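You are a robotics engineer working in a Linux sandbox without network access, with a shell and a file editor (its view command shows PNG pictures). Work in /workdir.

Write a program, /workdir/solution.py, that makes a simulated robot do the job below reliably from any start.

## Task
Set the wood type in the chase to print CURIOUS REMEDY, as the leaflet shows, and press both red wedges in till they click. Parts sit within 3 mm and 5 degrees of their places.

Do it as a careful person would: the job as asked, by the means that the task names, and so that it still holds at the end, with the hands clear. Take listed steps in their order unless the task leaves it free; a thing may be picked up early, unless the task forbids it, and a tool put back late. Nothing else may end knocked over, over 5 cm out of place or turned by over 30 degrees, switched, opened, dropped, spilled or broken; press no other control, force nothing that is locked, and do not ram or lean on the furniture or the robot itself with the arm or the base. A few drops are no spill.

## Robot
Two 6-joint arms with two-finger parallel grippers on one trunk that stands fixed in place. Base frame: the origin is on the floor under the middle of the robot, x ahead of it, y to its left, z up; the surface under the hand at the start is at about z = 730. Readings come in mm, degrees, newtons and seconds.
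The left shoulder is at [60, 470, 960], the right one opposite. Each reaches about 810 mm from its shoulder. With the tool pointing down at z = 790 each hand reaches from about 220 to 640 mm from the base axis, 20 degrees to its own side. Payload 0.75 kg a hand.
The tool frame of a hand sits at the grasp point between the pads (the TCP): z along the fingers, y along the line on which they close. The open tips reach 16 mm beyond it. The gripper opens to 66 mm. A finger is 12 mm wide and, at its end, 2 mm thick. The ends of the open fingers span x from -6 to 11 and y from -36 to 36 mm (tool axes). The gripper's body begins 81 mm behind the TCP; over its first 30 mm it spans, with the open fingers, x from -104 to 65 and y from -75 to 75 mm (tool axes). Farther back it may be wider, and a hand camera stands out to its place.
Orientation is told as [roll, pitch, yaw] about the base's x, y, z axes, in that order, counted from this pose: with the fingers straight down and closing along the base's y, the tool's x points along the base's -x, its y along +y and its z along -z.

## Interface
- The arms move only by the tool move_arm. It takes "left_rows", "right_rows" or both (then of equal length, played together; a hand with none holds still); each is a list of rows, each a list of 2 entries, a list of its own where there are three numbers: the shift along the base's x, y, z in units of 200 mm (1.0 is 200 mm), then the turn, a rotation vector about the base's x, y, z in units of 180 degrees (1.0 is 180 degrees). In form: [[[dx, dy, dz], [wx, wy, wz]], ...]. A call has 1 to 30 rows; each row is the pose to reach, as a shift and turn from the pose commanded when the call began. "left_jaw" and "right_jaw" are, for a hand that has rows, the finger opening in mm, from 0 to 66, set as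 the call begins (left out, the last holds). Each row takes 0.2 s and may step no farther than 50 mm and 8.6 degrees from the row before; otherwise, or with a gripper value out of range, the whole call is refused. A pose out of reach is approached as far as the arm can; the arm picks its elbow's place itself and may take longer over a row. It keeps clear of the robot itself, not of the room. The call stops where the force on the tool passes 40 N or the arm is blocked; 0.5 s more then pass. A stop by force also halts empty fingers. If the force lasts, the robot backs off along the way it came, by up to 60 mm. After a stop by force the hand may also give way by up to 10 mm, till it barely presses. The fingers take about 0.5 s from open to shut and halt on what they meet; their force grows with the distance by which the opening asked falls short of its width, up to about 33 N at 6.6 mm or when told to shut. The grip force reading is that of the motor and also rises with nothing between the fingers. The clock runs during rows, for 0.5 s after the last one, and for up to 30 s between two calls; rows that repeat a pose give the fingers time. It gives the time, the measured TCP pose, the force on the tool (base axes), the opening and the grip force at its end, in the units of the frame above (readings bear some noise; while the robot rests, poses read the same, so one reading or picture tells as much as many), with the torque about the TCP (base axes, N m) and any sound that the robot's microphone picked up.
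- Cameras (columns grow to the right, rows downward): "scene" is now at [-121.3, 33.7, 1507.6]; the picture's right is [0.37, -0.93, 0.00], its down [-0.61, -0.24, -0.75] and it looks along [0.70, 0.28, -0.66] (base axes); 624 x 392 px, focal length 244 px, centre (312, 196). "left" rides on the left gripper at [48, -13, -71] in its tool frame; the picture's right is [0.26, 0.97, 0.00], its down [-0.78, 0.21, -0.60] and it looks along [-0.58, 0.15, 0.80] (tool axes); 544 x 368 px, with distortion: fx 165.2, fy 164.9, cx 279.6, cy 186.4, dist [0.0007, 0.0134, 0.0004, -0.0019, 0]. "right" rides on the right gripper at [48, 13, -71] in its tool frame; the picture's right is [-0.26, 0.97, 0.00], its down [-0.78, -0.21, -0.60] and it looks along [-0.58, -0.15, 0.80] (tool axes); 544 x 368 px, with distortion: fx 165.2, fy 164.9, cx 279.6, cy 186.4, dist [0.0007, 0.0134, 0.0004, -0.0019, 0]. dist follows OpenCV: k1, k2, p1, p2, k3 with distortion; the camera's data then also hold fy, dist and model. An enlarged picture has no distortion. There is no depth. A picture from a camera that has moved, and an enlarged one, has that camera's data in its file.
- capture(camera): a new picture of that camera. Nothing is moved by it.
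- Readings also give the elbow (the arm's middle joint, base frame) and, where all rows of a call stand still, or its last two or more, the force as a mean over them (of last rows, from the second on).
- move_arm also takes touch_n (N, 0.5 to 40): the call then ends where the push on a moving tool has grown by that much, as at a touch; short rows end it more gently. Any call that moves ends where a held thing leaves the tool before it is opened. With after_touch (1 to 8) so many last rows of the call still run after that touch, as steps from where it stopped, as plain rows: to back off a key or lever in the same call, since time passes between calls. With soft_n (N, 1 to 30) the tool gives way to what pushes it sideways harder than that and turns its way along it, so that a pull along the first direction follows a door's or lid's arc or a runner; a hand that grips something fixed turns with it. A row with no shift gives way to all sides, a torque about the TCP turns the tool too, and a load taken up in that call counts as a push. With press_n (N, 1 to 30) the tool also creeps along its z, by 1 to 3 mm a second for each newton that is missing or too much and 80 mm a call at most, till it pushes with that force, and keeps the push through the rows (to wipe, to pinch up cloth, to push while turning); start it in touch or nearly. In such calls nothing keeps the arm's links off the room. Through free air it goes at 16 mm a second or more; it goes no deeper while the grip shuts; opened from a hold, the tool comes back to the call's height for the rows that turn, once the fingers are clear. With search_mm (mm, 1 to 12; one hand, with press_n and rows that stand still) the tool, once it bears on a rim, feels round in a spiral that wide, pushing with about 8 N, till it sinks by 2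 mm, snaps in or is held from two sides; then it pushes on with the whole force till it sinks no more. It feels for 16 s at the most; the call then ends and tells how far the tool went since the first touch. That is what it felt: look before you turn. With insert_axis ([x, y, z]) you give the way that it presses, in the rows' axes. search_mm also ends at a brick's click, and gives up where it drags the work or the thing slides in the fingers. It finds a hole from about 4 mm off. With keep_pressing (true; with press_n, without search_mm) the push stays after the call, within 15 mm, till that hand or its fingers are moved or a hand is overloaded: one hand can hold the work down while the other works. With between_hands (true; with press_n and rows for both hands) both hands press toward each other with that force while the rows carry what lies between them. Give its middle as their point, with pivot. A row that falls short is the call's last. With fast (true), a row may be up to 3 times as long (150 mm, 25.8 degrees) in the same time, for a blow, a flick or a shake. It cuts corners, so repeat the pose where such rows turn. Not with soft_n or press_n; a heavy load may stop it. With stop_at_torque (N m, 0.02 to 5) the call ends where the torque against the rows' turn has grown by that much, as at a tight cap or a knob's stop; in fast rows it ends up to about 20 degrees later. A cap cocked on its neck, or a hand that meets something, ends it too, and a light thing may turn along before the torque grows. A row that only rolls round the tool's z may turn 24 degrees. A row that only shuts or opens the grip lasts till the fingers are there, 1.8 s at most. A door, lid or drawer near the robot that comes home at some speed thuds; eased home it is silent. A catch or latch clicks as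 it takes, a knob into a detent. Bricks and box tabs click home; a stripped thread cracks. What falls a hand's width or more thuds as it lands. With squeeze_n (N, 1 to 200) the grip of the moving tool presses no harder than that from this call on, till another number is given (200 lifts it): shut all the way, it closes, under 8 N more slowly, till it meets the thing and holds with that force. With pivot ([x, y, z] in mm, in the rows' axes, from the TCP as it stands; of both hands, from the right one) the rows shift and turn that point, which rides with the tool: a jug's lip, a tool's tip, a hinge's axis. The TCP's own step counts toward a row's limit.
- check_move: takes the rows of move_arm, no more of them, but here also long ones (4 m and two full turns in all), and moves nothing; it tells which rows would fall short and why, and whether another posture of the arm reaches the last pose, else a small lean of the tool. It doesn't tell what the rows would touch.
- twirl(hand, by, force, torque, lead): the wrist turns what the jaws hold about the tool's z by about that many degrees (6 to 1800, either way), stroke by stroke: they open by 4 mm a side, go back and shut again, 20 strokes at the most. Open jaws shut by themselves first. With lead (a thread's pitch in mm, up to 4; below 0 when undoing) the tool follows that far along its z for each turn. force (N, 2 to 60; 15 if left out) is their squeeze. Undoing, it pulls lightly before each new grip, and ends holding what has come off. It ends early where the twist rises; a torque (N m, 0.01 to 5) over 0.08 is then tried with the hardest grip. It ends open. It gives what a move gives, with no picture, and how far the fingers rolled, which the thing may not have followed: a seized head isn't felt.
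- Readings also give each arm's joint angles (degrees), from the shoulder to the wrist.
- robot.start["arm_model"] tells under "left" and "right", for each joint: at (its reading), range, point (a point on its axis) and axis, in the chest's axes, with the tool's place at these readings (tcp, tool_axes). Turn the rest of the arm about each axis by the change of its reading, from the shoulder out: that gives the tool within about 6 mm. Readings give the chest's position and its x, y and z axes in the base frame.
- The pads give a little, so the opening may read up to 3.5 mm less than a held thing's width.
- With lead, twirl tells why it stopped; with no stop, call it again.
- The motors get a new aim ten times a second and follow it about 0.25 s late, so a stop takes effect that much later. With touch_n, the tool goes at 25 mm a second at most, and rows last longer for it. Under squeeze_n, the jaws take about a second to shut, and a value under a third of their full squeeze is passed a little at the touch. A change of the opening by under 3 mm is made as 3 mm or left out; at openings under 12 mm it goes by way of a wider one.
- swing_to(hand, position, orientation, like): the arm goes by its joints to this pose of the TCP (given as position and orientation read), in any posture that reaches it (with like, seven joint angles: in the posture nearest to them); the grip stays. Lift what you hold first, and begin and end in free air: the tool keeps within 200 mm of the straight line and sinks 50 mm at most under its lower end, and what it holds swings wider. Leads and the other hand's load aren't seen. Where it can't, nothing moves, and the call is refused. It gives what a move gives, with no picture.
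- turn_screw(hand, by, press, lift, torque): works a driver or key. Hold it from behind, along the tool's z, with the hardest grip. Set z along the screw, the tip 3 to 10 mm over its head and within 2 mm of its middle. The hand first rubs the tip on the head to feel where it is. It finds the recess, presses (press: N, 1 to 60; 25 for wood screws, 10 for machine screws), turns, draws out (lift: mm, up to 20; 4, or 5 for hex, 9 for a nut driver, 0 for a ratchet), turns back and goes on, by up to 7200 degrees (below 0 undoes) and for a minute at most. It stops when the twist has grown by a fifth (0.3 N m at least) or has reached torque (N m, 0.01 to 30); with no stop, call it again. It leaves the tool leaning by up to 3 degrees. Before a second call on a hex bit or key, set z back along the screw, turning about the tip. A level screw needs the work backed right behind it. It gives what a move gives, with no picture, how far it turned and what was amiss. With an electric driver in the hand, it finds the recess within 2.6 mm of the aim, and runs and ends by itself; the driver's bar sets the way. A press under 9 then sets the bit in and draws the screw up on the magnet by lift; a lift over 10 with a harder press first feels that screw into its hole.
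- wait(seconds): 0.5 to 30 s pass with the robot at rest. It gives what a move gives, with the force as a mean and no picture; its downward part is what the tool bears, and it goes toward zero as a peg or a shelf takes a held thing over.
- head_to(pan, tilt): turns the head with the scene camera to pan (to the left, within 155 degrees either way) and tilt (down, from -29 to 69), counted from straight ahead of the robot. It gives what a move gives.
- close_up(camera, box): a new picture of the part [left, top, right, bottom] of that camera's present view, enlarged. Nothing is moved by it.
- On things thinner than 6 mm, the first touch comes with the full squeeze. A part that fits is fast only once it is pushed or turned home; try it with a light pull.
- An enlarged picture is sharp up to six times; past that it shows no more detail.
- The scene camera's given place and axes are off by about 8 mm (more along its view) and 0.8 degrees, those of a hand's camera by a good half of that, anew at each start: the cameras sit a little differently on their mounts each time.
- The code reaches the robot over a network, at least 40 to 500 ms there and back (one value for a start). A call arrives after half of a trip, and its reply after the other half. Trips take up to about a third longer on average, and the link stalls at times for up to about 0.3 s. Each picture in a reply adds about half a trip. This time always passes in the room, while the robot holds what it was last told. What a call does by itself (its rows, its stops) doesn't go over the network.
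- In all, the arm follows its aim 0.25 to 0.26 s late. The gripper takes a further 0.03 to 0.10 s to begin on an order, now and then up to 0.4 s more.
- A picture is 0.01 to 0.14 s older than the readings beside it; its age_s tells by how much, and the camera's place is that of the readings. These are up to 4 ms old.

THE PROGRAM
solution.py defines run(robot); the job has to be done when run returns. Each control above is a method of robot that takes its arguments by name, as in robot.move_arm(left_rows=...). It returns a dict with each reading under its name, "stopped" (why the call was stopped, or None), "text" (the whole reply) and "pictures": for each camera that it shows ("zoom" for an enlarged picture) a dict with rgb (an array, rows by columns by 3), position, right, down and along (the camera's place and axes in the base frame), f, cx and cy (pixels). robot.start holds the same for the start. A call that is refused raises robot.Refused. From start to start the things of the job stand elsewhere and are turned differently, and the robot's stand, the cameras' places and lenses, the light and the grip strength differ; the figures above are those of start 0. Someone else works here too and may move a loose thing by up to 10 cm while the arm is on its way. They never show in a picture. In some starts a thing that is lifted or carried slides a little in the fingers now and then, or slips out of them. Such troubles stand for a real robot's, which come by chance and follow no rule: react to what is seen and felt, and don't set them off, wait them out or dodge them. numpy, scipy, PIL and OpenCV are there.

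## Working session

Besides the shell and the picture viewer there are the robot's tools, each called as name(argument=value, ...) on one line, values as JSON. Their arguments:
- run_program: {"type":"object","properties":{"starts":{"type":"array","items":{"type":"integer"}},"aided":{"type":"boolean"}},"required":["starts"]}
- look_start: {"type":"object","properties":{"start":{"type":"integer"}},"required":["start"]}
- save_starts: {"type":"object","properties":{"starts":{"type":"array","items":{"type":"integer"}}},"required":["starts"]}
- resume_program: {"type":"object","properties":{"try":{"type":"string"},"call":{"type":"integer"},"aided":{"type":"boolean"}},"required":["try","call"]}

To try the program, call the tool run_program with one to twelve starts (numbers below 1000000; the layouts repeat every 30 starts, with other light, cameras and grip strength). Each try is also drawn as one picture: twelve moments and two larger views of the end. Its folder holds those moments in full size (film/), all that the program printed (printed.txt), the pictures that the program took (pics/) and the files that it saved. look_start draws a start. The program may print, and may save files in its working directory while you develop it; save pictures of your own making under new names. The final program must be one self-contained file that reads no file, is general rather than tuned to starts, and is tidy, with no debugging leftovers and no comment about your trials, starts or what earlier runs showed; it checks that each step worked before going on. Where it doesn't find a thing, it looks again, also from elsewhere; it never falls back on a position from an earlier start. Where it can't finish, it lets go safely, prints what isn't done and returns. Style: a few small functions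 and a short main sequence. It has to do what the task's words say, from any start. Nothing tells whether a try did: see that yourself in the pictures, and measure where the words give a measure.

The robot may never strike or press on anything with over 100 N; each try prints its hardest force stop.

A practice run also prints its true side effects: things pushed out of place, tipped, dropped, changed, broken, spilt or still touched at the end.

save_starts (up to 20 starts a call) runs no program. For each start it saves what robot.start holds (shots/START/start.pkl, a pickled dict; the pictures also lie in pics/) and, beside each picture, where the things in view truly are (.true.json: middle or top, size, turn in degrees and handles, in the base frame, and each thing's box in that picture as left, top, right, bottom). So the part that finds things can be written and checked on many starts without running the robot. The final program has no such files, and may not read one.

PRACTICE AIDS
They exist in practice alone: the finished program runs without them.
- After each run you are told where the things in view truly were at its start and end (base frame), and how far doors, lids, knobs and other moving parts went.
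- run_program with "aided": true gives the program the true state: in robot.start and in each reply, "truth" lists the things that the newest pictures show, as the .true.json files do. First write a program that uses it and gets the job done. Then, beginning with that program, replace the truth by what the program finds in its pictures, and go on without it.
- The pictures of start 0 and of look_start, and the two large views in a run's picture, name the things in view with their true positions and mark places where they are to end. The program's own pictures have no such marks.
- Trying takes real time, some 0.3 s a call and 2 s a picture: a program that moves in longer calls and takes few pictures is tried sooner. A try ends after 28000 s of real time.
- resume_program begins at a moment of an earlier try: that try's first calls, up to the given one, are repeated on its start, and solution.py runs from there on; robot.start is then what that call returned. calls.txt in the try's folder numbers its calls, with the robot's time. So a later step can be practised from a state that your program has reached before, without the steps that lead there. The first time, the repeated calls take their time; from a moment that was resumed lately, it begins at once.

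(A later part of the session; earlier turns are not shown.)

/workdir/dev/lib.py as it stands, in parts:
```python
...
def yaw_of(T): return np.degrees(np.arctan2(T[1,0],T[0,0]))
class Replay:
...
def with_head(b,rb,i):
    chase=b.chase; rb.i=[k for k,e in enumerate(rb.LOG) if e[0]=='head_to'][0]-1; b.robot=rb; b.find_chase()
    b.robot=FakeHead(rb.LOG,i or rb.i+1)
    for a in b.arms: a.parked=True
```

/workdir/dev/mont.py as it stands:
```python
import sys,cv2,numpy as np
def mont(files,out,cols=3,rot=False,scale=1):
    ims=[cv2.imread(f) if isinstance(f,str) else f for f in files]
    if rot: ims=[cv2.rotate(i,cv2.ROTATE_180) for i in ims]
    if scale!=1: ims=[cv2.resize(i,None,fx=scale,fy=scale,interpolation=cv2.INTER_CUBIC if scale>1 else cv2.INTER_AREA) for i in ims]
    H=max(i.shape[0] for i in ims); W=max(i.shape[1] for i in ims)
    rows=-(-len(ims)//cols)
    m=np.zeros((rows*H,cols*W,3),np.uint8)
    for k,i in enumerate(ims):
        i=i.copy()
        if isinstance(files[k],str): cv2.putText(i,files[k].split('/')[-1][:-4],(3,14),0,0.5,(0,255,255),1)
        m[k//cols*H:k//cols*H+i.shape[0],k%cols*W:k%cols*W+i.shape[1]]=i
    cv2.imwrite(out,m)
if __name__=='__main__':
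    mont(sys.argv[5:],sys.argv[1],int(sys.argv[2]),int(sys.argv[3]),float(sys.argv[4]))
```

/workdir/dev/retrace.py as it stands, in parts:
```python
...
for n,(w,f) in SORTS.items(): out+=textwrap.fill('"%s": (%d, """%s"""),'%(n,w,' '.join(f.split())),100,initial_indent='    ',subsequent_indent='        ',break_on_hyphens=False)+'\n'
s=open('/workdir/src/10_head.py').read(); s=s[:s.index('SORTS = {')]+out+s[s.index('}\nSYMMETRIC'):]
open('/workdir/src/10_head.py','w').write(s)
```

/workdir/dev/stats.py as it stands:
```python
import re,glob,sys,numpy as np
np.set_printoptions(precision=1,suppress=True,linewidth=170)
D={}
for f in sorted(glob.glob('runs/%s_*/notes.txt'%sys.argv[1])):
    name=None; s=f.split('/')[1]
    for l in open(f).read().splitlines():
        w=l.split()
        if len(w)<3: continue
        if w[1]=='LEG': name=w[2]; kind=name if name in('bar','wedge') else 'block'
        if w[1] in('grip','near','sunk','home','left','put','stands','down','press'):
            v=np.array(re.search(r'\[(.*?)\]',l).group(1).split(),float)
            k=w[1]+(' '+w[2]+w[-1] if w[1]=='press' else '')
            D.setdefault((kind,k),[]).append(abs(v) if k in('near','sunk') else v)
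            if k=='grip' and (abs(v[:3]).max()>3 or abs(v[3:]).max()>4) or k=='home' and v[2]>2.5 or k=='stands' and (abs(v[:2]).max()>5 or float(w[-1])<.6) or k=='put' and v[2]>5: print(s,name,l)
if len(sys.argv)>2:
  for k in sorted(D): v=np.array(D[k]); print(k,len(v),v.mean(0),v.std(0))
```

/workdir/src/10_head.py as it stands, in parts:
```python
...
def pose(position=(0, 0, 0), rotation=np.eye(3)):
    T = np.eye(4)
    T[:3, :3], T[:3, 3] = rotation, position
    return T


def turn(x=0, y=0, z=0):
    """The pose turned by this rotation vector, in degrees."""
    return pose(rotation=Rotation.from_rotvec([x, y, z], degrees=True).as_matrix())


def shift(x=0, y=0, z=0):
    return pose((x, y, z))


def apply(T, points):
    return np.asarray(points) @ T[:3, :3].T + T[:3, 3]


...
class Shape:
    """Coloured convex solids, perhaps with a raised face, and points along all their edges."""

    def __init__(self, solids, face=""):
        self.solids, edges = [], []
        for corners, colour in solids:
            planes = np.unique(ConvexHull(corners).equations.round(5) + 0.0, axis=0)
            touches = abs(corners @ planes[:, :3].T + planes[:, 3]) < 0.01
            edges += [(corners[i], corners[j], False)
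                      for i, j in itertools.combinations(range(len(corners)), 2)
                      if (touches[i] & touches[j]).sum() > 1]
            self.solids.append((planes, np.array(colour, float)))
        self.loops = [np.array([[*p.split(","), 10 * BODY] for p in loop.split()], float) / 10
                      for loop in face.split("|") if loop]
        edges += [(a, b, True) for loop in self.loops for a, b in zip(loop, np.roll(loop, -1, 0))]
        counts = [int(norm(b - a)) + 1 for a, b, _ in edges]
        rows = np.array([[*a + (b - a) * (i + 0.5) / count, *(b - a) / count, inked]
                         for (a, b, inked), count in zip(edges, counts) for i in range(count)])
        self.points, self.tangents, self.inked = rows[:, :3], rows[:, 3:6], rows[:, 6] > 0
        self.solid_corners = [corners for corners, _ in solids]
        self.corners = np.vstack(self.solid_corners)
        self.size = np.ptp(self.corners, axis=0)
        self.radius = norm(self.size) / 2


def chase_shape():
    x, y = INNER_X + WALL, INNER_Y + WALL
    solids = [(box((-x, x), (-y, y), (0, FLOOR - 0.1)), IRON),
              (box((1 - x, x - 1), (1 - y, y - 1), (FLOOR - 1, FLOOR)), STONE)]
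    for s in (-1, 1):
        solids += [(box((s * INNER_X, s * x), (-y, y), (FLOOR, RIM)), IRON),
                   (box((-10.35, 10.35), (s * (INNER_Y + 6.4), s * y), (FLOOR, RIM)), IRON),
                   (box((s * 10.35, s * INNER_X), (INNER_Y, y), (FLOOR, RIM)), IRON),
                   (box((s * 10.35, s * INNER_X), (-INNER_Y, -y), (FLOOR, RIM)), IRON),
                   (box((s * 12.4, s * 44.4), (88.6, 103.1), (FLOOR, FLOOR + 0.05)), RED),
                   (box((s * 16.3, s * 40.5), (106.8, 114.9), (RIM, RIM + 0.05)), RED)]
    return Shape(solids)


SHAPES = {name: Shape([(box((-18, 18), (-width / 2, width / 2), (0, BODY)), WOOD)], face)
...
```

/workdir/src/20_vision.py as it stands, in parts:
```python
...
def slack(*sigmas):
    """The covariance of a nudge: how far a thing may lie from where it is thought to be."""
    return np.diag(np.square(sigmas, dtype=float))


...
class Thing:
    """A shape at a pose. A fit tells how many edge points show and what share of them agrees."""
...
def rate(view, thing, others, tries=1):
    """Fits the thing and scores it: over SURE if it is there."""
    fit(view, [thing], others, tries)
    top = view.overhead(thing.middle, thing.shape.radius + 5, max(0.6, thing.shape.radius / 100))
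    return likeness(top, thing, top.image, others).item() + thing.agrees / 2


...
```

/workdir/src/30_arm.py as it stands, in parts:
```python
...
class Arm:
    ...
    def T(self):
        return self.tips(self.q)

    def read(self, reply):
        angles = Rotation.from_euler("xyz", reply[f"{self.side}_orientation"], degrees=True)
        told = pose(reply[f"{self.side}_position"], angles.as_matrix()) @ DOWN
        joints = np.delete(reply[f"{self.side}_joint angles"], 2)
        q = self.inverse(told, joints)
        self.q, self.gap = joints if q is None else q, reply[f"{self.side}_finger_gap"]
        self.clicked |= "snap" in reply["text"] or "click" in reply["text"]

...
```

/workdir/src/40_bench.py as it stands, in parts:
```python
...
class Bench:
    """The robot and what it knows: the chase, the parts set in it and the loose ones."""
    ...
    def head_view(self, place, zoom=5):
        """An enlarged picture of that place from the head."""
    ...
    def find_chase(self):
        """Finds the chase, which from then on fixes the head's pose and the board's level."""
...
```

View /tmp/m.png

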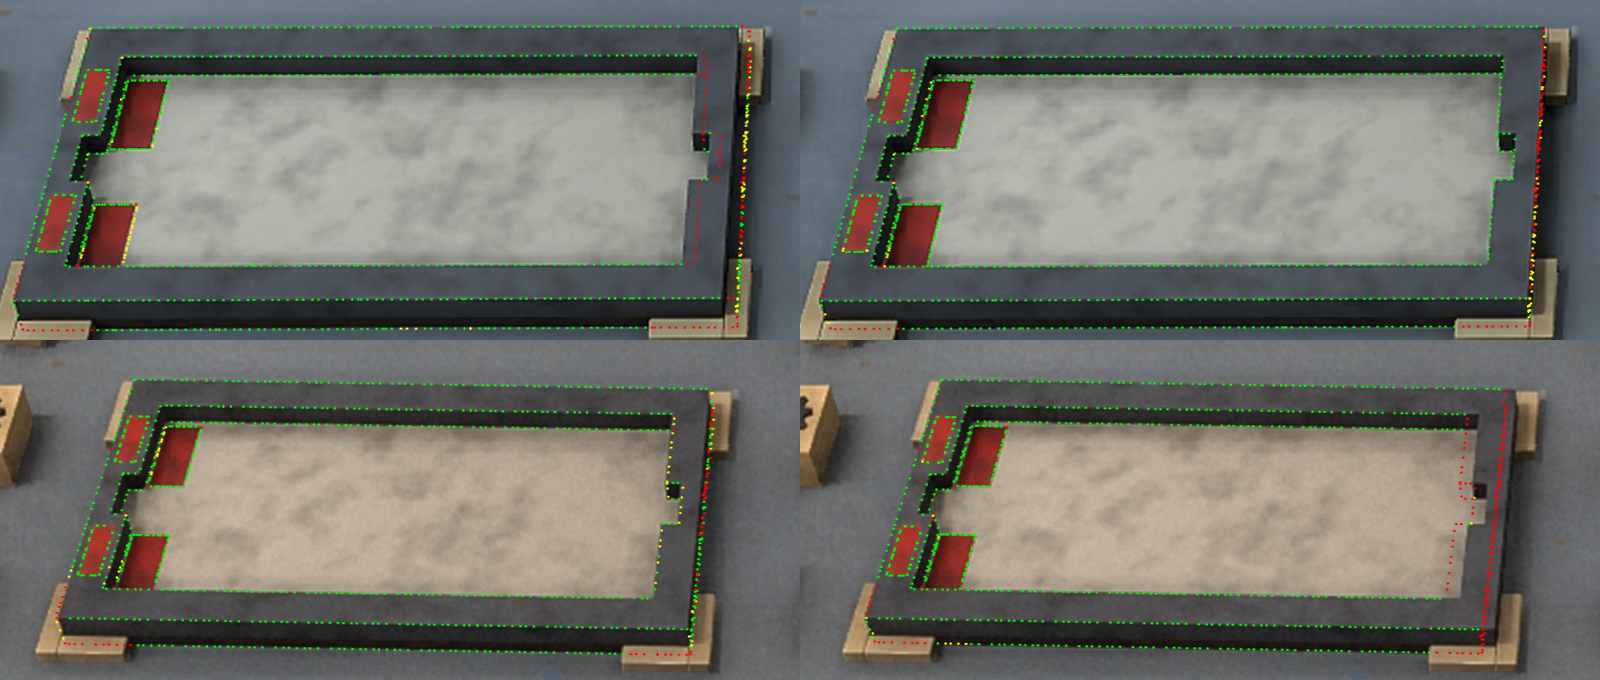

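```bash
cd /workdir && python3 - <<'EOF'
import re
p='src/10_head.py'; s=open(p).read()
s=s.replace('''    def __init__(self, solids, face=""):
        self.solids, edges = [], []''','''    def __init__(self, solids, face="", length=np.inf):
        self.solids, edges = [], []''')
s=s.replace('''        self.points, self.tangents, self.inked = rows[:, :3], rows[:, 3:6], rows[:, 6] > 0
''','''        rows = rows[abs(rows[:, 1]) < length / 2]
        self.points, self.tangents, self.inked = rows[:, :3], rows[:, 3:6], rows[:, 6] > 0
''')
s=s.replace('''    return Shape(solids)

''','''    return Shape(solids, length=2 * y - 1)  # its outer ends cannot be told from their shadows

''')
s=s.replace('and points along all their edges."""','and points along their edges."""')
open(p,'w').write(s)
EOF
cat > /tmp/t9.py <<'EOF'
exec(open('/workdir/dev/lib.py').read())
NM={'spacing bar':'bar','star type block':'star','cog type block':'cog'}
def tname(n): return NM.get(n) or n.split()[1].upper()
runs=sorted(glob.glob('runs/02[012]_*'))[int(sys.argv[1])::2]
for run in runs:
    rb=Replay(run); b=Bench(rb); rb.i=[i for i,e in enumerate(rb.LOG) if e[0]=='head_to'][0]-1; i=rb.i
    t0=time.time(); b.find_chase(); t1=time.time()-t0
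    with_head(b,rb,0)
    off=b.chase.T@inv(shift(495.5,189.5,741))
    truth=[(tname(t['name']),apply(off,t['centre']),t['yaw']+90+yaw_of(off)) for t in rb.start['truth'] if 'block' in t['name'] or 'bar' in t['name']]
    out=[]
    for n,c,yaw in truth:
        if n in ('bar','Y','D','O','M'):
            v=b.head_view(c); t=Thing(n,pose((*c[:2],b.level))@turn(z=yaw),slack(4,4,.02,.02,.02,4)); r=rate(v,t,[b.chase],4)
            out.append('%s %.2f %s'%(n,r,(t.middle-c)[:2].round(1)))
    print(run[5:],'%.2f'%b.chase.agrees,'%.1fs'%t1,*sorted(out),flush=True)
EOF
(python3 /tmp/t9.py 0 > /tmp/o0 & python3 /tmp/t9.py 1 > /tmp/o1; wait); cat /tmp/o0 /tmp/o1
```

```text
020_start3 0.94 5.1s D 1.27 [ 1.  -0.1] M 1.23 [ 1.3 -0.8] O 1.27 [ 1.  -0.2] Y 1.23 [ 1.1 -1. ] bar 1.18 [ 0.3 -0.8]
020_start5 0.95 5.1s D 1.22 [1.  0.4] M 1.18 [ 1.  -0.8] O 1.20 [1.  0.3] Y 1.14 [ 1.2 -1.2] bar 1.18 [ 0.  -0.6]
021_start10 0.94 5.2s D 1.29 [1.1 0.2] M 1.30 [ 1.1 -0.5] O 1.25 [1.1 0.2] Y 1.25 [ 1.1 -0.7] bar 1.19 [ 0.2 -0.6]
021_start12 0.91 4.9s D 1.17 [1.1 0.1] M 1.20 [ 1.4 -0.7] O 1.19 [1. 0.] Y 1.20 [ 1.2 -0.9] bar 1.24 [ 0.5 -0.7]
021_start14 0.95 5.1s D 1.24 [1.1 0.1] M 1.21 [ 1.2 -0.9] O 1.19 [ 1.  -0.2] Y 1.14 [ 1.2 -1. ] bar 1.21 [ 0.2 -0.8]
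021_start8 0.94 5.3s D 1.26 [0.9 0.1] M 1.25 [ 1.3 -0.3] O 1.24 [1.1 0.3] Y 1.21 [ 1.  -0.5] bar 1.23 [ 0.6 -0.2]
022_start12 0.93 5.3s D 1.17 [1.1 0.1] M 1.22 [ 1.3 -0.7] O 1.20 [ 1.1 -0. ] Y 1.20 [ 1.1 -0.9] bar 1.24 [ 0.5 -0.7]
022_start16 0.93 5.4s D 1.27 [1.  0.2] M 1.26 [ 1.2 -0.6] O 1.23 [1.1 0.2] Y 1.25 [ 1.1 -0.8] bar 1.18 [ 0.2 -0.5]
022_start18 0.94 5.7s D 1.25 [ 1.1 -0. ] M 1.28 [ 1.3 -0.9] O 1.23 [ 1.1 -0.2] Y 1.18 [ 1.1 -1.1] bar 1.18 [ 0.2 -0.9]
022_start20 0.93 5.2s D 1.25 [1.1 0.1] M 1.27 [ 1.1 -0.9] O 1.21 [1.1 0. ] Y 1.20 [ 1.  -1.1] bar 1.18 [ 0.1 -0.8]
022_start7 0.95 5.6s D 1.25 [1.1 0.2] M 1.25 [ 1.2 -0.7] O 1.23 [1.1 0.1] Y 1.20 [ 1.2 -1. ] bar 1.18 [ 0.2 -0.7]
020_start4 0.95 5.4s D 1.25 [ 1. -0.] M 1.24 [ 1.2 -0.7] O 1.22 [ 1.  -0.1] Y 1.21 [ 1.2 -0.9] bar 1.17 [ 0.2 -0.8]
020_start6 0.95 5.2s D 1.29 [1.1 0.2] M 1.26 [ 1.2 -0.6] O 1.25 [1.1 0.2] Y 1.21 [ 1.2 -0.9] bar 1.17 [ 0.3 -0.5]
021_start11 0.96 5.0s D 1.26 [ 1.2 -0.2] M 1.16 [ 1.  -0.9] O 1.19 [ 1.2 -0.3] Y 1.10 [ 0.9 -0.9] bar 1.17 [ 0.2 -0.9]
021_start13 0.94 4.8s D 1.27 [1.  0.2] M 1.23 [ 1.3 -0.6] O 1.25 [1.  0.2] Y 1.21 [ 1.2 -0.9] bar 1.21 [ 0.4 -0.5]
021_start7 0.95 5.1s D 1.26 [1.1 0.3] M 1.25 [ 1.2 -0.6] O 1.24 [1.1 0.3] Y 1.18 [ 1.1 -0.9] bar 1.20 [ 0.3 -0.6]
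021_start9 0.95 5.1s D 1.24 [1.1 0.2] M 1.20 [ 1.3 -0.8] O 1.21 [1.2 0.1] Y 1.13 [ 1.1 -0.9] bar 1.22 [ 0.5 -0.7]
022_start15 0.94 5.1s D 1.24 [1.1 0.2] M 1.22 [ 1.2 -0.7] O 1.21 [1.1 0.1] Y 1.15 [ 1.1 -0.9] bar 1.17 [ 0.2 -0.7]
022_start17 0.96 5.4s D 1.27 [1.1 0.2] M 1.24 [ 1.2 -0.8] O 1.23 [1.1 0.1] Y 1.20 [ 1. -1.] bar 1.24 [ 0.4 -0.6]
022_start19 0.95 5.7s D 1.25 [1.1 0.1] M 1.25 [ 1.3 -0.6] O 1.21 [1.1 0.2] Y 1.18 [ 1.2 -0.8] bar 1.17 [ 0.4 -0.5]
022_start21 0.94 5.3s D 1.18 [1.1 0.2] M 1.25 [ 1.1 -0.6] O 1.18 [1.2 0.2] Y 1.10 [ 1.  -0.8] bar 1.16 [ 0.3 -0.6]
022_start8 0.94 5.5s D 1.27 [0.9 0.1] M 1.25 [ 1.4 -0.3] O 1.24 [1.  0.4] Y 1.18 [ 1.2 -0.7] bar 1.22 [ 0.6 -0.2]
```

```bash
cd /workdir && for f in runs/022_*/notes.txt; do echo $f; awk '/LEG bar/{p=1} /LEG star/{p=0} p' $f | grep -v 'find\|down\|lifted' | head -8; done; python3 dev/stats.py 022 1 | tail -24
```

```text
runs/022_start12/notes.txt
  23 LEG bar left 2.34 [629.8 194.7 741.7] -> [499.7 189.6 747.6] [ 0.  -0.4 -0.9]
  31 grip [-0.1 -2.3  0.8  1.4  1.7  0.4] 0.82
  33 near [  4.3  -2.7  17.    0.5 -13.7   0.1]
  34 sunk [ -7.6  -0.5   3.8   1.3 -14.8  -5.8]
  35 home [-2.  -0.7  1.8  0.6 -0.2 -1.5]
  37 left [-1.6  0.   1.1  0.9 -1.1 -1.8] 0.71 True
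  37 MISHAP the bar does not sit in its place
  55 missing ['bar']
runs/022_start15/notes.txt
  26 LEG bar left 1.75 [619.6 206.8 739.8] -> [489.6 200.3 745.7] [ 0.  -0.3 -0.9]
  29 MISHAP the left hand's picture does not fit
  40 missing []
  40 LEG bar left 9.32 [667.3 140.6 739.8] -> [600.  225.  739.8] [ 0.3 -0.3 -0.9]
  43 LEG bar left 9.88 [667.5 140.3 739.8] -> [600.  225.  739.8] [ 0.3 -0.3 -0.9]
  50 put [-0.1  0.5  0.9  0.1 -0.2 -0.5]
  52 stands [-0.4  0.5 -0.   0.  -0.  -1.2] 0.93
  52 LEG bar left 0.59 [599.6 225.5 739.8] -> [489.6 200.3 745.7] [-0.  -0.1 -1. ]
runs/022_start16/notes.txt
  26 LEG bar left 2.16 [626.6 205.4 742.2] -> [496.6 200.5 748.1] [ 0.  -0.3 -0.9]
  33 grip [-0.1 -1.7  0.  -0.3 -0.   0.3] 0.39
  34 near [  4.2  -3.2  18.5   0.1 -14.3  -0.2]
  35 sunk [ -1.2   2.2   6.9   0.4 -14.2  -1.2]
  36 home [-0.1  2.4 -0.8  0.6 -0.2 -0.7]
  38 left [ 0.6  0.2  0.3 -0.  -2.5 -0. ] 0.73 True
runs/022_start17/notes.txt
  24 LEG bar left 3.35 [628.9 197.2 742.6] -> [499.  191.4 748.5] [ 0.  -0.4 -0.9]
  32 grip [ 0.   0.3 -0.4 -0.7  0.3 -0.1] 0.60
  33 near [  5.3  -3.7  18.2   0.2 -14.4  -0.4]
  34 sunk [ -0.9   1.7   6.5   1.2 -13.9  -0.7]
  35 home [-0.2  1.4  0.3  0.7 -0.4 -0.3]
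  37 left [ 0.5 -0.   0.6  0.5 -2.5  0.2] 1.00 True
runs/022_start18/notes.txt
  24 LEG bar left 2.35 [635.  181.1 740.1] -> [505.3 177.2 746. ] [ 0.  -0.4 -0.9]
  31 grip [-0.1  0.2 -0.1  0.   0.  -0. ] 0.43
  32 near [  4.4  -3.6  18.5  -0.1 -14.2  -0.7]
  33 sunk [ -0.6   1.5   7.6   0.5 -14.4  -0.5]
  34 home [-0.1  1.4 -0.4  0.3 -0.  -0.6]
  36 left [ 0.5 -0.   0.4  0.3 -2.4  0.1] 1.00 True
runs/022_start19/notes.txt
  24 LEG bar left 2.81 [631.6 201.4 739.5] -> [501.8 195.3 745.4] [ 0.  -0.4 -0.9]
  31 grip [-0.1 -1.1  1.  -0.2  1.  -0.5] 0.90
  33 near [  3.9  -2.1  16.9   0.6 -13.6   0.1]
  34 sunk [ -0.4   0.5   6.9   0.6 -14.4  -0.8]
  35 home [-0.   0.6 -1.2  0.7 -0.8 -0.5]
  37 left [ 0.5 -0.   0.4  0.2 -1.3  0.1] 0.99 True
runs/022_start20/notes.txt
  32 LEG bar left 1.37 [622.4 186.7 740.6] -> [492.6 182.4 746.5] [ 0.  -0.3 -0.9]
  39 grip [-0.1  0.1  0.9  0.  -0.1  0.1] 0.95
  40 near [  5.6  -3.3  17.6  -0.1 -14.   -0.2]
  41 sunk [ -0.7   1.    6.4   0.7 -14.3  -0.7]
  42 home [-0.5  1.2 -1.1  0.3 -0.1 -0.4]
  44 left [ 0.1 -0.   0.4  0.1 -0.8  0.1] 1.00 True
runs/022_start21/notes.txt
runs/022_start7/notes.txt
  24 LEG bar left 2.17 [633.9 206.2 742.4] -> [504.1 200.7 748.3] [ 0.  -0.4 -0.9]
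  31 grip [ 0.1 -0.   0.9 -0.2  0.  -0.1] 0.43
  32 near [  4.2  -3.1  17.7   0.4 -14.2  -0.6]
  33 sunk [ -0.8   1.7   6.4   1.  -14.   -0.4]
  34 home [-0.4  1.2 -0.6  0.4 -0.4 -0.1]
  36 left [ 0.4  0.9  0.7  0.4 -2.7  0.1] 0.95 True
runs/022_start8/notes.txt
  25 LEG bar left 3.19 [638.  211.1 739.1] -> [508.  204.3 745. ] [ 0.  -0.4 -0.9]
  32 grip [-0.1  1.2  0.1  0.5 -0.1 -0.3] 0.54
  33 near [  4.5  -3.1  18.2   0.2 -14.1  -0.1]
  34 sunk [ -0.9   0.6   6.8   0.8 -14.6  -1.4]
  35 home [-0.6  0.4 -0.6  0.6 -1.1 -0.9]
  37 left [-0.1  0.7  0.6  0.2 -0.4  0.2] 0.72 True
('bar', 'put') 1 [-0.1  0.5  0.9  0.1 -0.2 -0.5] [0. 0. 0. 0. 0. 0.]
('bar', 'stands') 1 [-0.4  0.5  0.   0.   0.  -1.2] [0. 0. 0. 0. 0. 0.]
('bar', 'sunk') 9 [ 1.6  1.2  6.5  0.8 14.2  1.4] [2.1 0.6 1.  0.3 0.3 1.6]
('block', 'down') 156 [-0.3  0.3 -0.3  0.1  0.1 -0.1] [1.  0.9 1.2 0.4 0.4 0.3]
('block', 'grip') 111 [-0.   0.  -0.3 -0.3 -0.  -0.1] [0.1 0.5 0.9 1.  0.2 0.2]
('block', 'home') 111 [ 0.4 -0.1  0.3 -0.6  0.3  1. ] [0.6 1.4 0.4 0.3 0.3 0.4]
('block', 'left') 111 [ 0.1  0.5  0.9  0.3 -0.   0.2] [0.4 0.9 0.4 0.5 0.4 0.4]
('block', 'near') 111 [ 4.8  6.2 27.7  0.3  5.2  0.2] [1.  0.7 1.  0.2 0.4 0.2]
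('block', 'put') 43 [-0.5  0.  -0.7 -0.   0.1 -0. ] [0.7 1.1 1.2 0.3 0.2 0.3]
('block', 'stands') 28 [-0.8 -0.5  0.   0.   0.   0.1] [0.9 0.8 0.  0.  0.  0.7]
('block', 'sunk') 111 [0.7 8.5 0.3 0.5 0.2 0.3] [0.5 1.5 0.3 0.3 0.2 0.2]
('wedge', 'down') 25 [-1.2 -0.5 -0.9  0.1  0.4 -0.1] [0.8 0.8 1.2 0.2 0.3 0.3]
('wedge', 'grip') 12 [ 0.  -0.4 -0.1 -0.  -0.  -0. ] [0.  0.5 0.9 0.4 0.1 0.1]
('wedge', 'home') 12 [ 0.7 -0.2  0.5 -0.5 -0.1  1. ] [1.  0.4 0.5 0.2 0.3 0.3]
('wedge', 'left') 12 [-0.1  0.2  0.6 -0.2 -0.1  0.2] [0.2 0.3 0.3 0.6 0.1 0.4]
('wedge', 'near') 12 [ 4.5  1.6 27.6  0.1  5.   0.2] [0.5 0.4 0.7 0.1 0.2 0.1]
('wedge', 'press 10False') 7 [ 0.5  0.3 -0.1  0.3 -0.3 -0.5] [0.7 0.4 0.3 0.3 0.4 0.3]
('wedge', 'press 10True') 5 [-0.1  0.4 -0.9  0.2 -0.1 -0.1] [0.7 0.3 0.7 0.2 0.2 0.2]
('wedge', 'press 16False') 1 [ 0.7  1.2 -1.2  0.6 -0.3 -0.8] [0. 0. 0. 0. 0. 0.]
('wedge', 'press 16True') 6 [-0.   0.9 -2.   0.5 -0.2 -0.4] [0.5 0.3 0.8 0.4 0.2 0.4]
('wedge', 'press 23True') 1 [ 0.3  1.5 -2.5  0.8 -0.5 -0.2] [0. 0. 0. 0. 0. 0.]
('wedge', 'put') 13 [-0.5 -1.  -0.3 -0.   0.1 -0.2] [1.1 0.7 0.8 0.2 0.2 0.2]
('wedge', 'stands') 6 [ 0.1 -1.   0.   0.   0.  -0.5] [1.3 0.9 0.  0.  0.  1. ]
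('wedge', 'sunk') 12 [1.2 0.7 0.6 0.2 0.3 0.3] [0.4 0.3 0.5 0.1 0.2 0.2]
```

```bash
cd /workdir && cat runs/022_start19/notes.txt | cut -c1-150 | head -150
```

```text
  17 missing []
  21 calibrated [ 1.1  7.3 -6.6 -0.6 -0.5  0.1  0.2 -0.  -0.8 -0.9 -1.2  0.3 -0.   0.   0.1  0.2 -0.1  0. ]
  24 calibrated [ 0.9  3.  -4.3  1.5  0.1 -0.5  1.  -0.1 -0.3 -2.9 -0.6 -1.7 -0.   0.   0.  -0.3 -0.1  0.2]
  24 LEG bar left 2.81 [631.6 201.4 739.5] -> [501.8 195.3 745.4] [ 0.  -0.4 -0.9]
  27 find bar 155 1.00
  28 down [-0.2  1.4 -1.5  0.8  0.3 -0.3]
  29 lifted 18.60 [ 0.   1.4 -1.5  0.8  0.  -0. ]
  31 grip [-0.1 -1.1  1.  -0.2  1.  -0.5] 0.90
  33 near [  3.9  -2.1  16.9   0.6 -13.6   0.1]
  34 sunk [ -0.4   0.5   6.9   0.6 -14.4  -0.8]
  35 home [-0.   0.6 -1.2  0.7 -0.8 -0.5]
  37 left [ 0.5 -0.   0.4  0.2 -1.3  0.1] 0.99 True
  37 LEG star left 1.10 [611.8 371.7 739.5] -> [531.1 101.7 745.4] [-0.  -0.2 -1. ]
  39 find star 86 0.95
  40 down [-1.  -0.7 -0.6  0.2  0.  -0.6]
  41 lifted 35.00 [ 0.   0.8 -0.6 -0.2 -0.  -0. ]
  43 grip [ 0.   0.2 -0.2 -1.3  0.1 -0. ] 0.75
  44 near [ 3.8  6.2 27.   0.4 -5.   0.2]
  45 sunk [ 0.1  9.1  0.4  0.6 -0.3  0.1]
  46 home [-0.3 -0.7  0.7 -0.7  0.4  0.8]
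  48 left [-0.7  0.   1.1 -0.2 -0.3 -0.1] 0.80 True
  48 LEG C left 2.35 [536.7  20.2 739.5] -> [530.9 124.7 745.4] [ 0.  -0.5 -0.9]
  50 find C 143 0.94
  51 down [-0.7 -0.9 -0.1  0.   0.  -0.7]
  52 lifted 35.00 [ 0.  -0.9 -0.1  0.   0.  -0. ]
  54 grip [-0.1 -0.7  0.7 -1.1 -0.1 -0.1] 0.80
  55 near [ 3.4  7.3 26.   0.5 -4.7 -0.5]
  56 sunk [ 0.4 11.3  0.1  1.  -0.2  0.1]
  57 home [-0.2 -0.9  0.2 -0.3  0.4  0.2]
  59 left [-0.4  0.2  0.8  0.3  0.1 -0.1] 0.82 True
  59 LEG U left 0.66 [458.8  19.6 739.5] -> [530.6 150.7 745.4] [-0.  -0.2 -1. ]
  61 find U 139 0.98
  62 down [-0.1  0.1  0.5  0.4 -0.3 -0.1]
  63 lifted 35.00 [ 0.   0.1  0.5  0.4 -0.  -0. ]
  65 grip [-0.2  1.1 -3.4 -0.3  0.3  0. ] 0.75
  66 near [ 5.5  6.5 28.3  0.5 -5.5 -0.5]
  67 sunk [ 1.  10.8 -0.4  0.9  0.4  0.1]
  68 home [ 0.1 -1.3 -0.3 -0.3  0.4  0.5]
  70 left [-0.1  0.1  0.7  0.3 -0.6  0.2] 0.88 True
  70 LEG R left 0.87 [533.1 436.9 739.5] -> [530.4 176.7 745.4] [-0.  0. -1.]
  73 find R 139 0.92
  74 down [ 0.5  0.3  0.4 -0.1 -0.  -0.4]
  75 lifted 35.00 [ 0.   0.2  0.4 -0.1 -0.  -0. ]
  77 grip [-0.   0.2  0.1 -0.5  0.2 -0.2] 0.80
  78 near [ 2.9  6.3 26.6  0.4 -4.3  0.1]
  79 sunk [-0.2  9.2  0.1  0.6  0.4 -0.1]
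  80 home [-0.2 -1.2  0.1 -0.5  0.4  0.7]
  82 left [ 0.  -0.1  0.7  0.6  0.1 -0.4] 0.86 True
  82 LEG I left 0.85 [610.7 437.4 739.5] -> [530.2 196.7 745.4] [ 0.  0. -1.]
  84 find I 95 0.83
  85 down [-1.5  0.6 -1.3 -0.1  0.7  0. ]
  86 lifted 35.00 [ 0.  -0.6 -1.3  0.2 -0.   0. ]
  88 grip [ 0.  -0.4  0.3  0.2  0.1  0.1] 0.84
  89 near [ 5.   5.  28.6  0.1 -5.2  0. ]
  90 sunk [ 0.   9.9 -0.4  0.9  0.2  0.3]
  91 home [-0.9 -1.1 -0.1 -0.9  0.7  1. ]
  93 left [-0.4  0.6  0.4  0.5 -0.2  0.2] 0.89 True
  93 LEG O left 0.96 [532.3 502.5 739.5] -> [530.  216.7 745.4] [ 0.  0. -1.]
  95 find O 130 0.82
  96 down [ 1.  -0.   0.5  0.3 -0.2 -0.2]
  97 lifted 35.00 [ 0.  -0.1  0.5 -0.3  0.  -0. ]
  99 grip [ 0.1 -0.2  0.5  0.9 -0.3 -0.2] 0.74
 100 near [ 6.2  5.9 29.  -0.  -5.4  0.1]
 101 sunk [-1.1  9.2 -0.2  0.4  0.3  0.1]
 102 home [-0.8 -1.3  0.1 -1.   0.3  0.9]
 104 left [ 0.   0.5  0.2  0.3 -0.1  0.2] 0.80 True
 104 LEG U left 0.50 [455.3 371.4 739.5] -> [529.7 242.7 745.4] [ 0. -0. -1.]
 106 find U 127 0.94
 107 down [-0.4  1.2 -0.4 -0.3  0.3 -0.1]
 108 lifted 35.00 [ 0.   1.2 -0.4 -0.3  0.  -0. ]
 110 grip [-0.   0.9 -0.3 -0.6 -0.1  0.2] 0.82
 111 near [ 5.6  5.3 28.8  0.2 -5.2 -0.2]
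 112 sunk [-1.2  9.8 -0.7  0.5  0.7  0. ]
 113 home [-0.8 -1.1 -0.4 -0.4  0.5  0.6]
 115 left [ 0.1  0.6  0.4  0.3  0.1 -0.2] 0.87 True
 115 LEG S left 2.17 [459.5 -46.2 739.5] -> [529.5 268.7 745.4] [ 0.1 -0.4 -0.9]
 118 find S 148 0.92
 119 down [-1.   1.2 -0.4  0.8  0.5 -0.5]
 120 lifted 35.00 [ 0.  -1.3 -0.4 -0.8 -0.  -0. ]
 123 grip [ 0.   0.2  0.4  1.   0.3 -0.1] 0.75
 124 near [ 3.4  7.  25.9 -0.  -4.5  0.3]
 125 sunk [-0.9  7.4  0.2 -0.2  0.  -0.2]
 126 home [ 0.1  3.9  0.1 -0.6  0.8  2.1]
 128 left [ 0.3  3.3  1.6  0.1 -0.4  1.6] 0.84 True
 128 LEG R right 4.61 [537.7 -45.4 739.5] -> [460.   25.  739.5] [ 0.   0.3 -0.9]
 133 find R 177 0.88
 134 down [-0.7  0.5  0.8 -0.2  0.   0.1]
 135 lifted 35.30 [ 0.   0.6  0.8 -0.2  8.7 -0. ]
 138 put [ 0.3 -1.4 -0.3 -0.3 -0.3  0.1]
 140 stands [-0.5 -1.4  0.   0.  -0.   0.7] 0.91
 140 LEG R left 0.36 [459.5  23.6 739.5] -> [474.3 104.2 745.4] [ 0.  -0.1 -1. ]
 145 find R 145 0.98
 146 down [-0.6  1.1 -0.7  0.   0.3 -0.4]
 147 lifted 35.00 [ 0.   1.1 -0.7  0.   0.  -0. ]
 149 grip [ 0.   0.3 -1.7  0.7 -0.1 -0.5] 0.84
 150 near [-4.4  6.5 28.9  0.1  5.4 -0. ]
 151 sunk [ 2.1  7.9  0.3  0.3 -0.1  0.1]
 152 home [ 1.2 -0.3  0.1 -0.7  0.2  0.3]
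 154 left [ 0.1  0.1  1.  -0.1 -0.1  0.2] 0.90 True
 154 LEG E left 1.11 [454.9 436.8 739.5] -> [474.  129.2 745.4] [ 0. -0. -1.]
 156 find E 138 0.99
 157 down [ 1.2  0.3  0.7 -0.   0.2 -0.5]
 158 lifted 35.00 [ 0.  -0.4  0.7  0.  -0.  -0. ]
 162 grip [-0.  -0.2 -0.4 -0.8 -0.1 -0.2] 0.86
 163 near [-5.   5.6 27.8 -0.2  5.2 -0. ]
 164 sunk [ 0.6  6.6  0.2  0.4  0.1 -0.1]
 165 home [-0.3 -0.7  0.1 -0.4  0.5  0.8]
 167 left [0.1 0.1 0.8 0.5 0.2 0.1] 0.91 True
 167 LEG M left 13.16 [615.1  21.5 739.5] -> [460.   25.  739.5] [ 0.6 -0.2 -0.7]
 169 find M 190 0.85
 170 down [-1.3 -0.1 -0.6  0.1  0.7 -0.2]
 171 lifted 31.50 [-1.3  0.  -0.6 25.9  0.8 -0.1]
 174 put [-0.4 -1.6  1.8 -0.9  0.1  0.1]
 176 stands [-0.8 -1.3  0.   0.   0.   0.5] 0.86
 176 LEG M left 0.55 [459.2  23.7 739.5] -> [473.8 157.2 745.4] [ 0.  -0.1 -1. ]
 179 find M 173 0.97
 180 down [ 0.5  0.7  1.1  0.1 -0.  -0.1]
 181 lifted 35.00 [ 0.   0.7  1.1  0.1 -0.  -0. ]
 183 grip [-0.1 -0.1 -0.8  0.4 -0.1 -0.2] 0.79
 184 near [-4.4  6.2 29.  -0.3  5.2 -0. ]
 185 sunk [ 1.8  8.   0.4  0.1 -0.   0. ]
 186 home [ 1.  -0.4  0.5 -0.3  0.   0.4]
 188 left [0.2 0.4 1.  0.1 0.5 0. ] 0.90 True
 188 LEG E right 4.11 [ 538.1 -110.5  739.5] -> [460.    0.  739.5] [-0.   0.2 -1. ]
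 192 find E 152 0.87
 193 down [ 0.1  0.4  0.8 -0.2 -0.1  0.2]
 194 lifted 35.00 [ 0.   0.4  0.8 -0.2 -0.   0. ]
 197 put [-0.4 -0.9 -0.8 -0.2  0.  -0.4]
 199 stands [-0.8 -0.7  0.   0.  -0.   0.4] 0.93
 199 LEG E left 0.98 [459.2  -0.7 739.5] -> [473.5 185.2 745.4] [ 0.  -0.3 -1. ]
 204 find E 152 0.94
 205 down [ 0.5  0.5  0.8 -0.  -0.2 -0.1]
 206 lifted 35.00 [ 0.   0.5  0.8 -0.  -0.  -0. ]
 208 grip [ 0.  -0.   0.1 -0.3 -0.2 -0.3] 0.70
 209 near [-4.7  6.4 28.4  0.3  5.2 -0.2]
 210 sunk [ 1.7  7.9  0.1  0.6 -0.1 -0.6]
 211 home [ 1.1 -0.5  0.3 -0.4  0.4  0.8]
 213 left [ 0.3  0.7  0.8  0.5 -0.2  0.9] 0.89 True
 213 LEG D left 1.07 [454.  502.1 739.5] -> [473.3 210.2 745.4] [ 0. -0. -1.]
 215 find D 139 0.99
 216 down [ 0.7 -0.8  0.3 -0.4  0.  -0.3]
 217 lifted 35.00 [ 0.   0.8  0.3  0.4 -0.  -0. ]
 220 grip [ 0.  -0.3 -0.6 -1.1  0.  -0.3] 0.86
 221 near [-4.5  5.7 28.5  0.5  5.3 -0.1]
 222 sunk [ 0.3  6.4  0.1 -0.   0.2 -0.2]
 223 home [ 0.3 -0.6  0.2 -0.3  0.1  0.5]
 225 left [0.7 0.1 0.8 0.5 0.3 0.3] 0.90 True
 225 LEG Y right 4.03 [ 459.9 -111.4  739.5] -> [460.  -25.  739.5] [-0.   0.1 -1. ]
 230 find Y 128 0.91
 231 down [ 0.3 -0.5  0.3  0.1  0.3  0. ]
```

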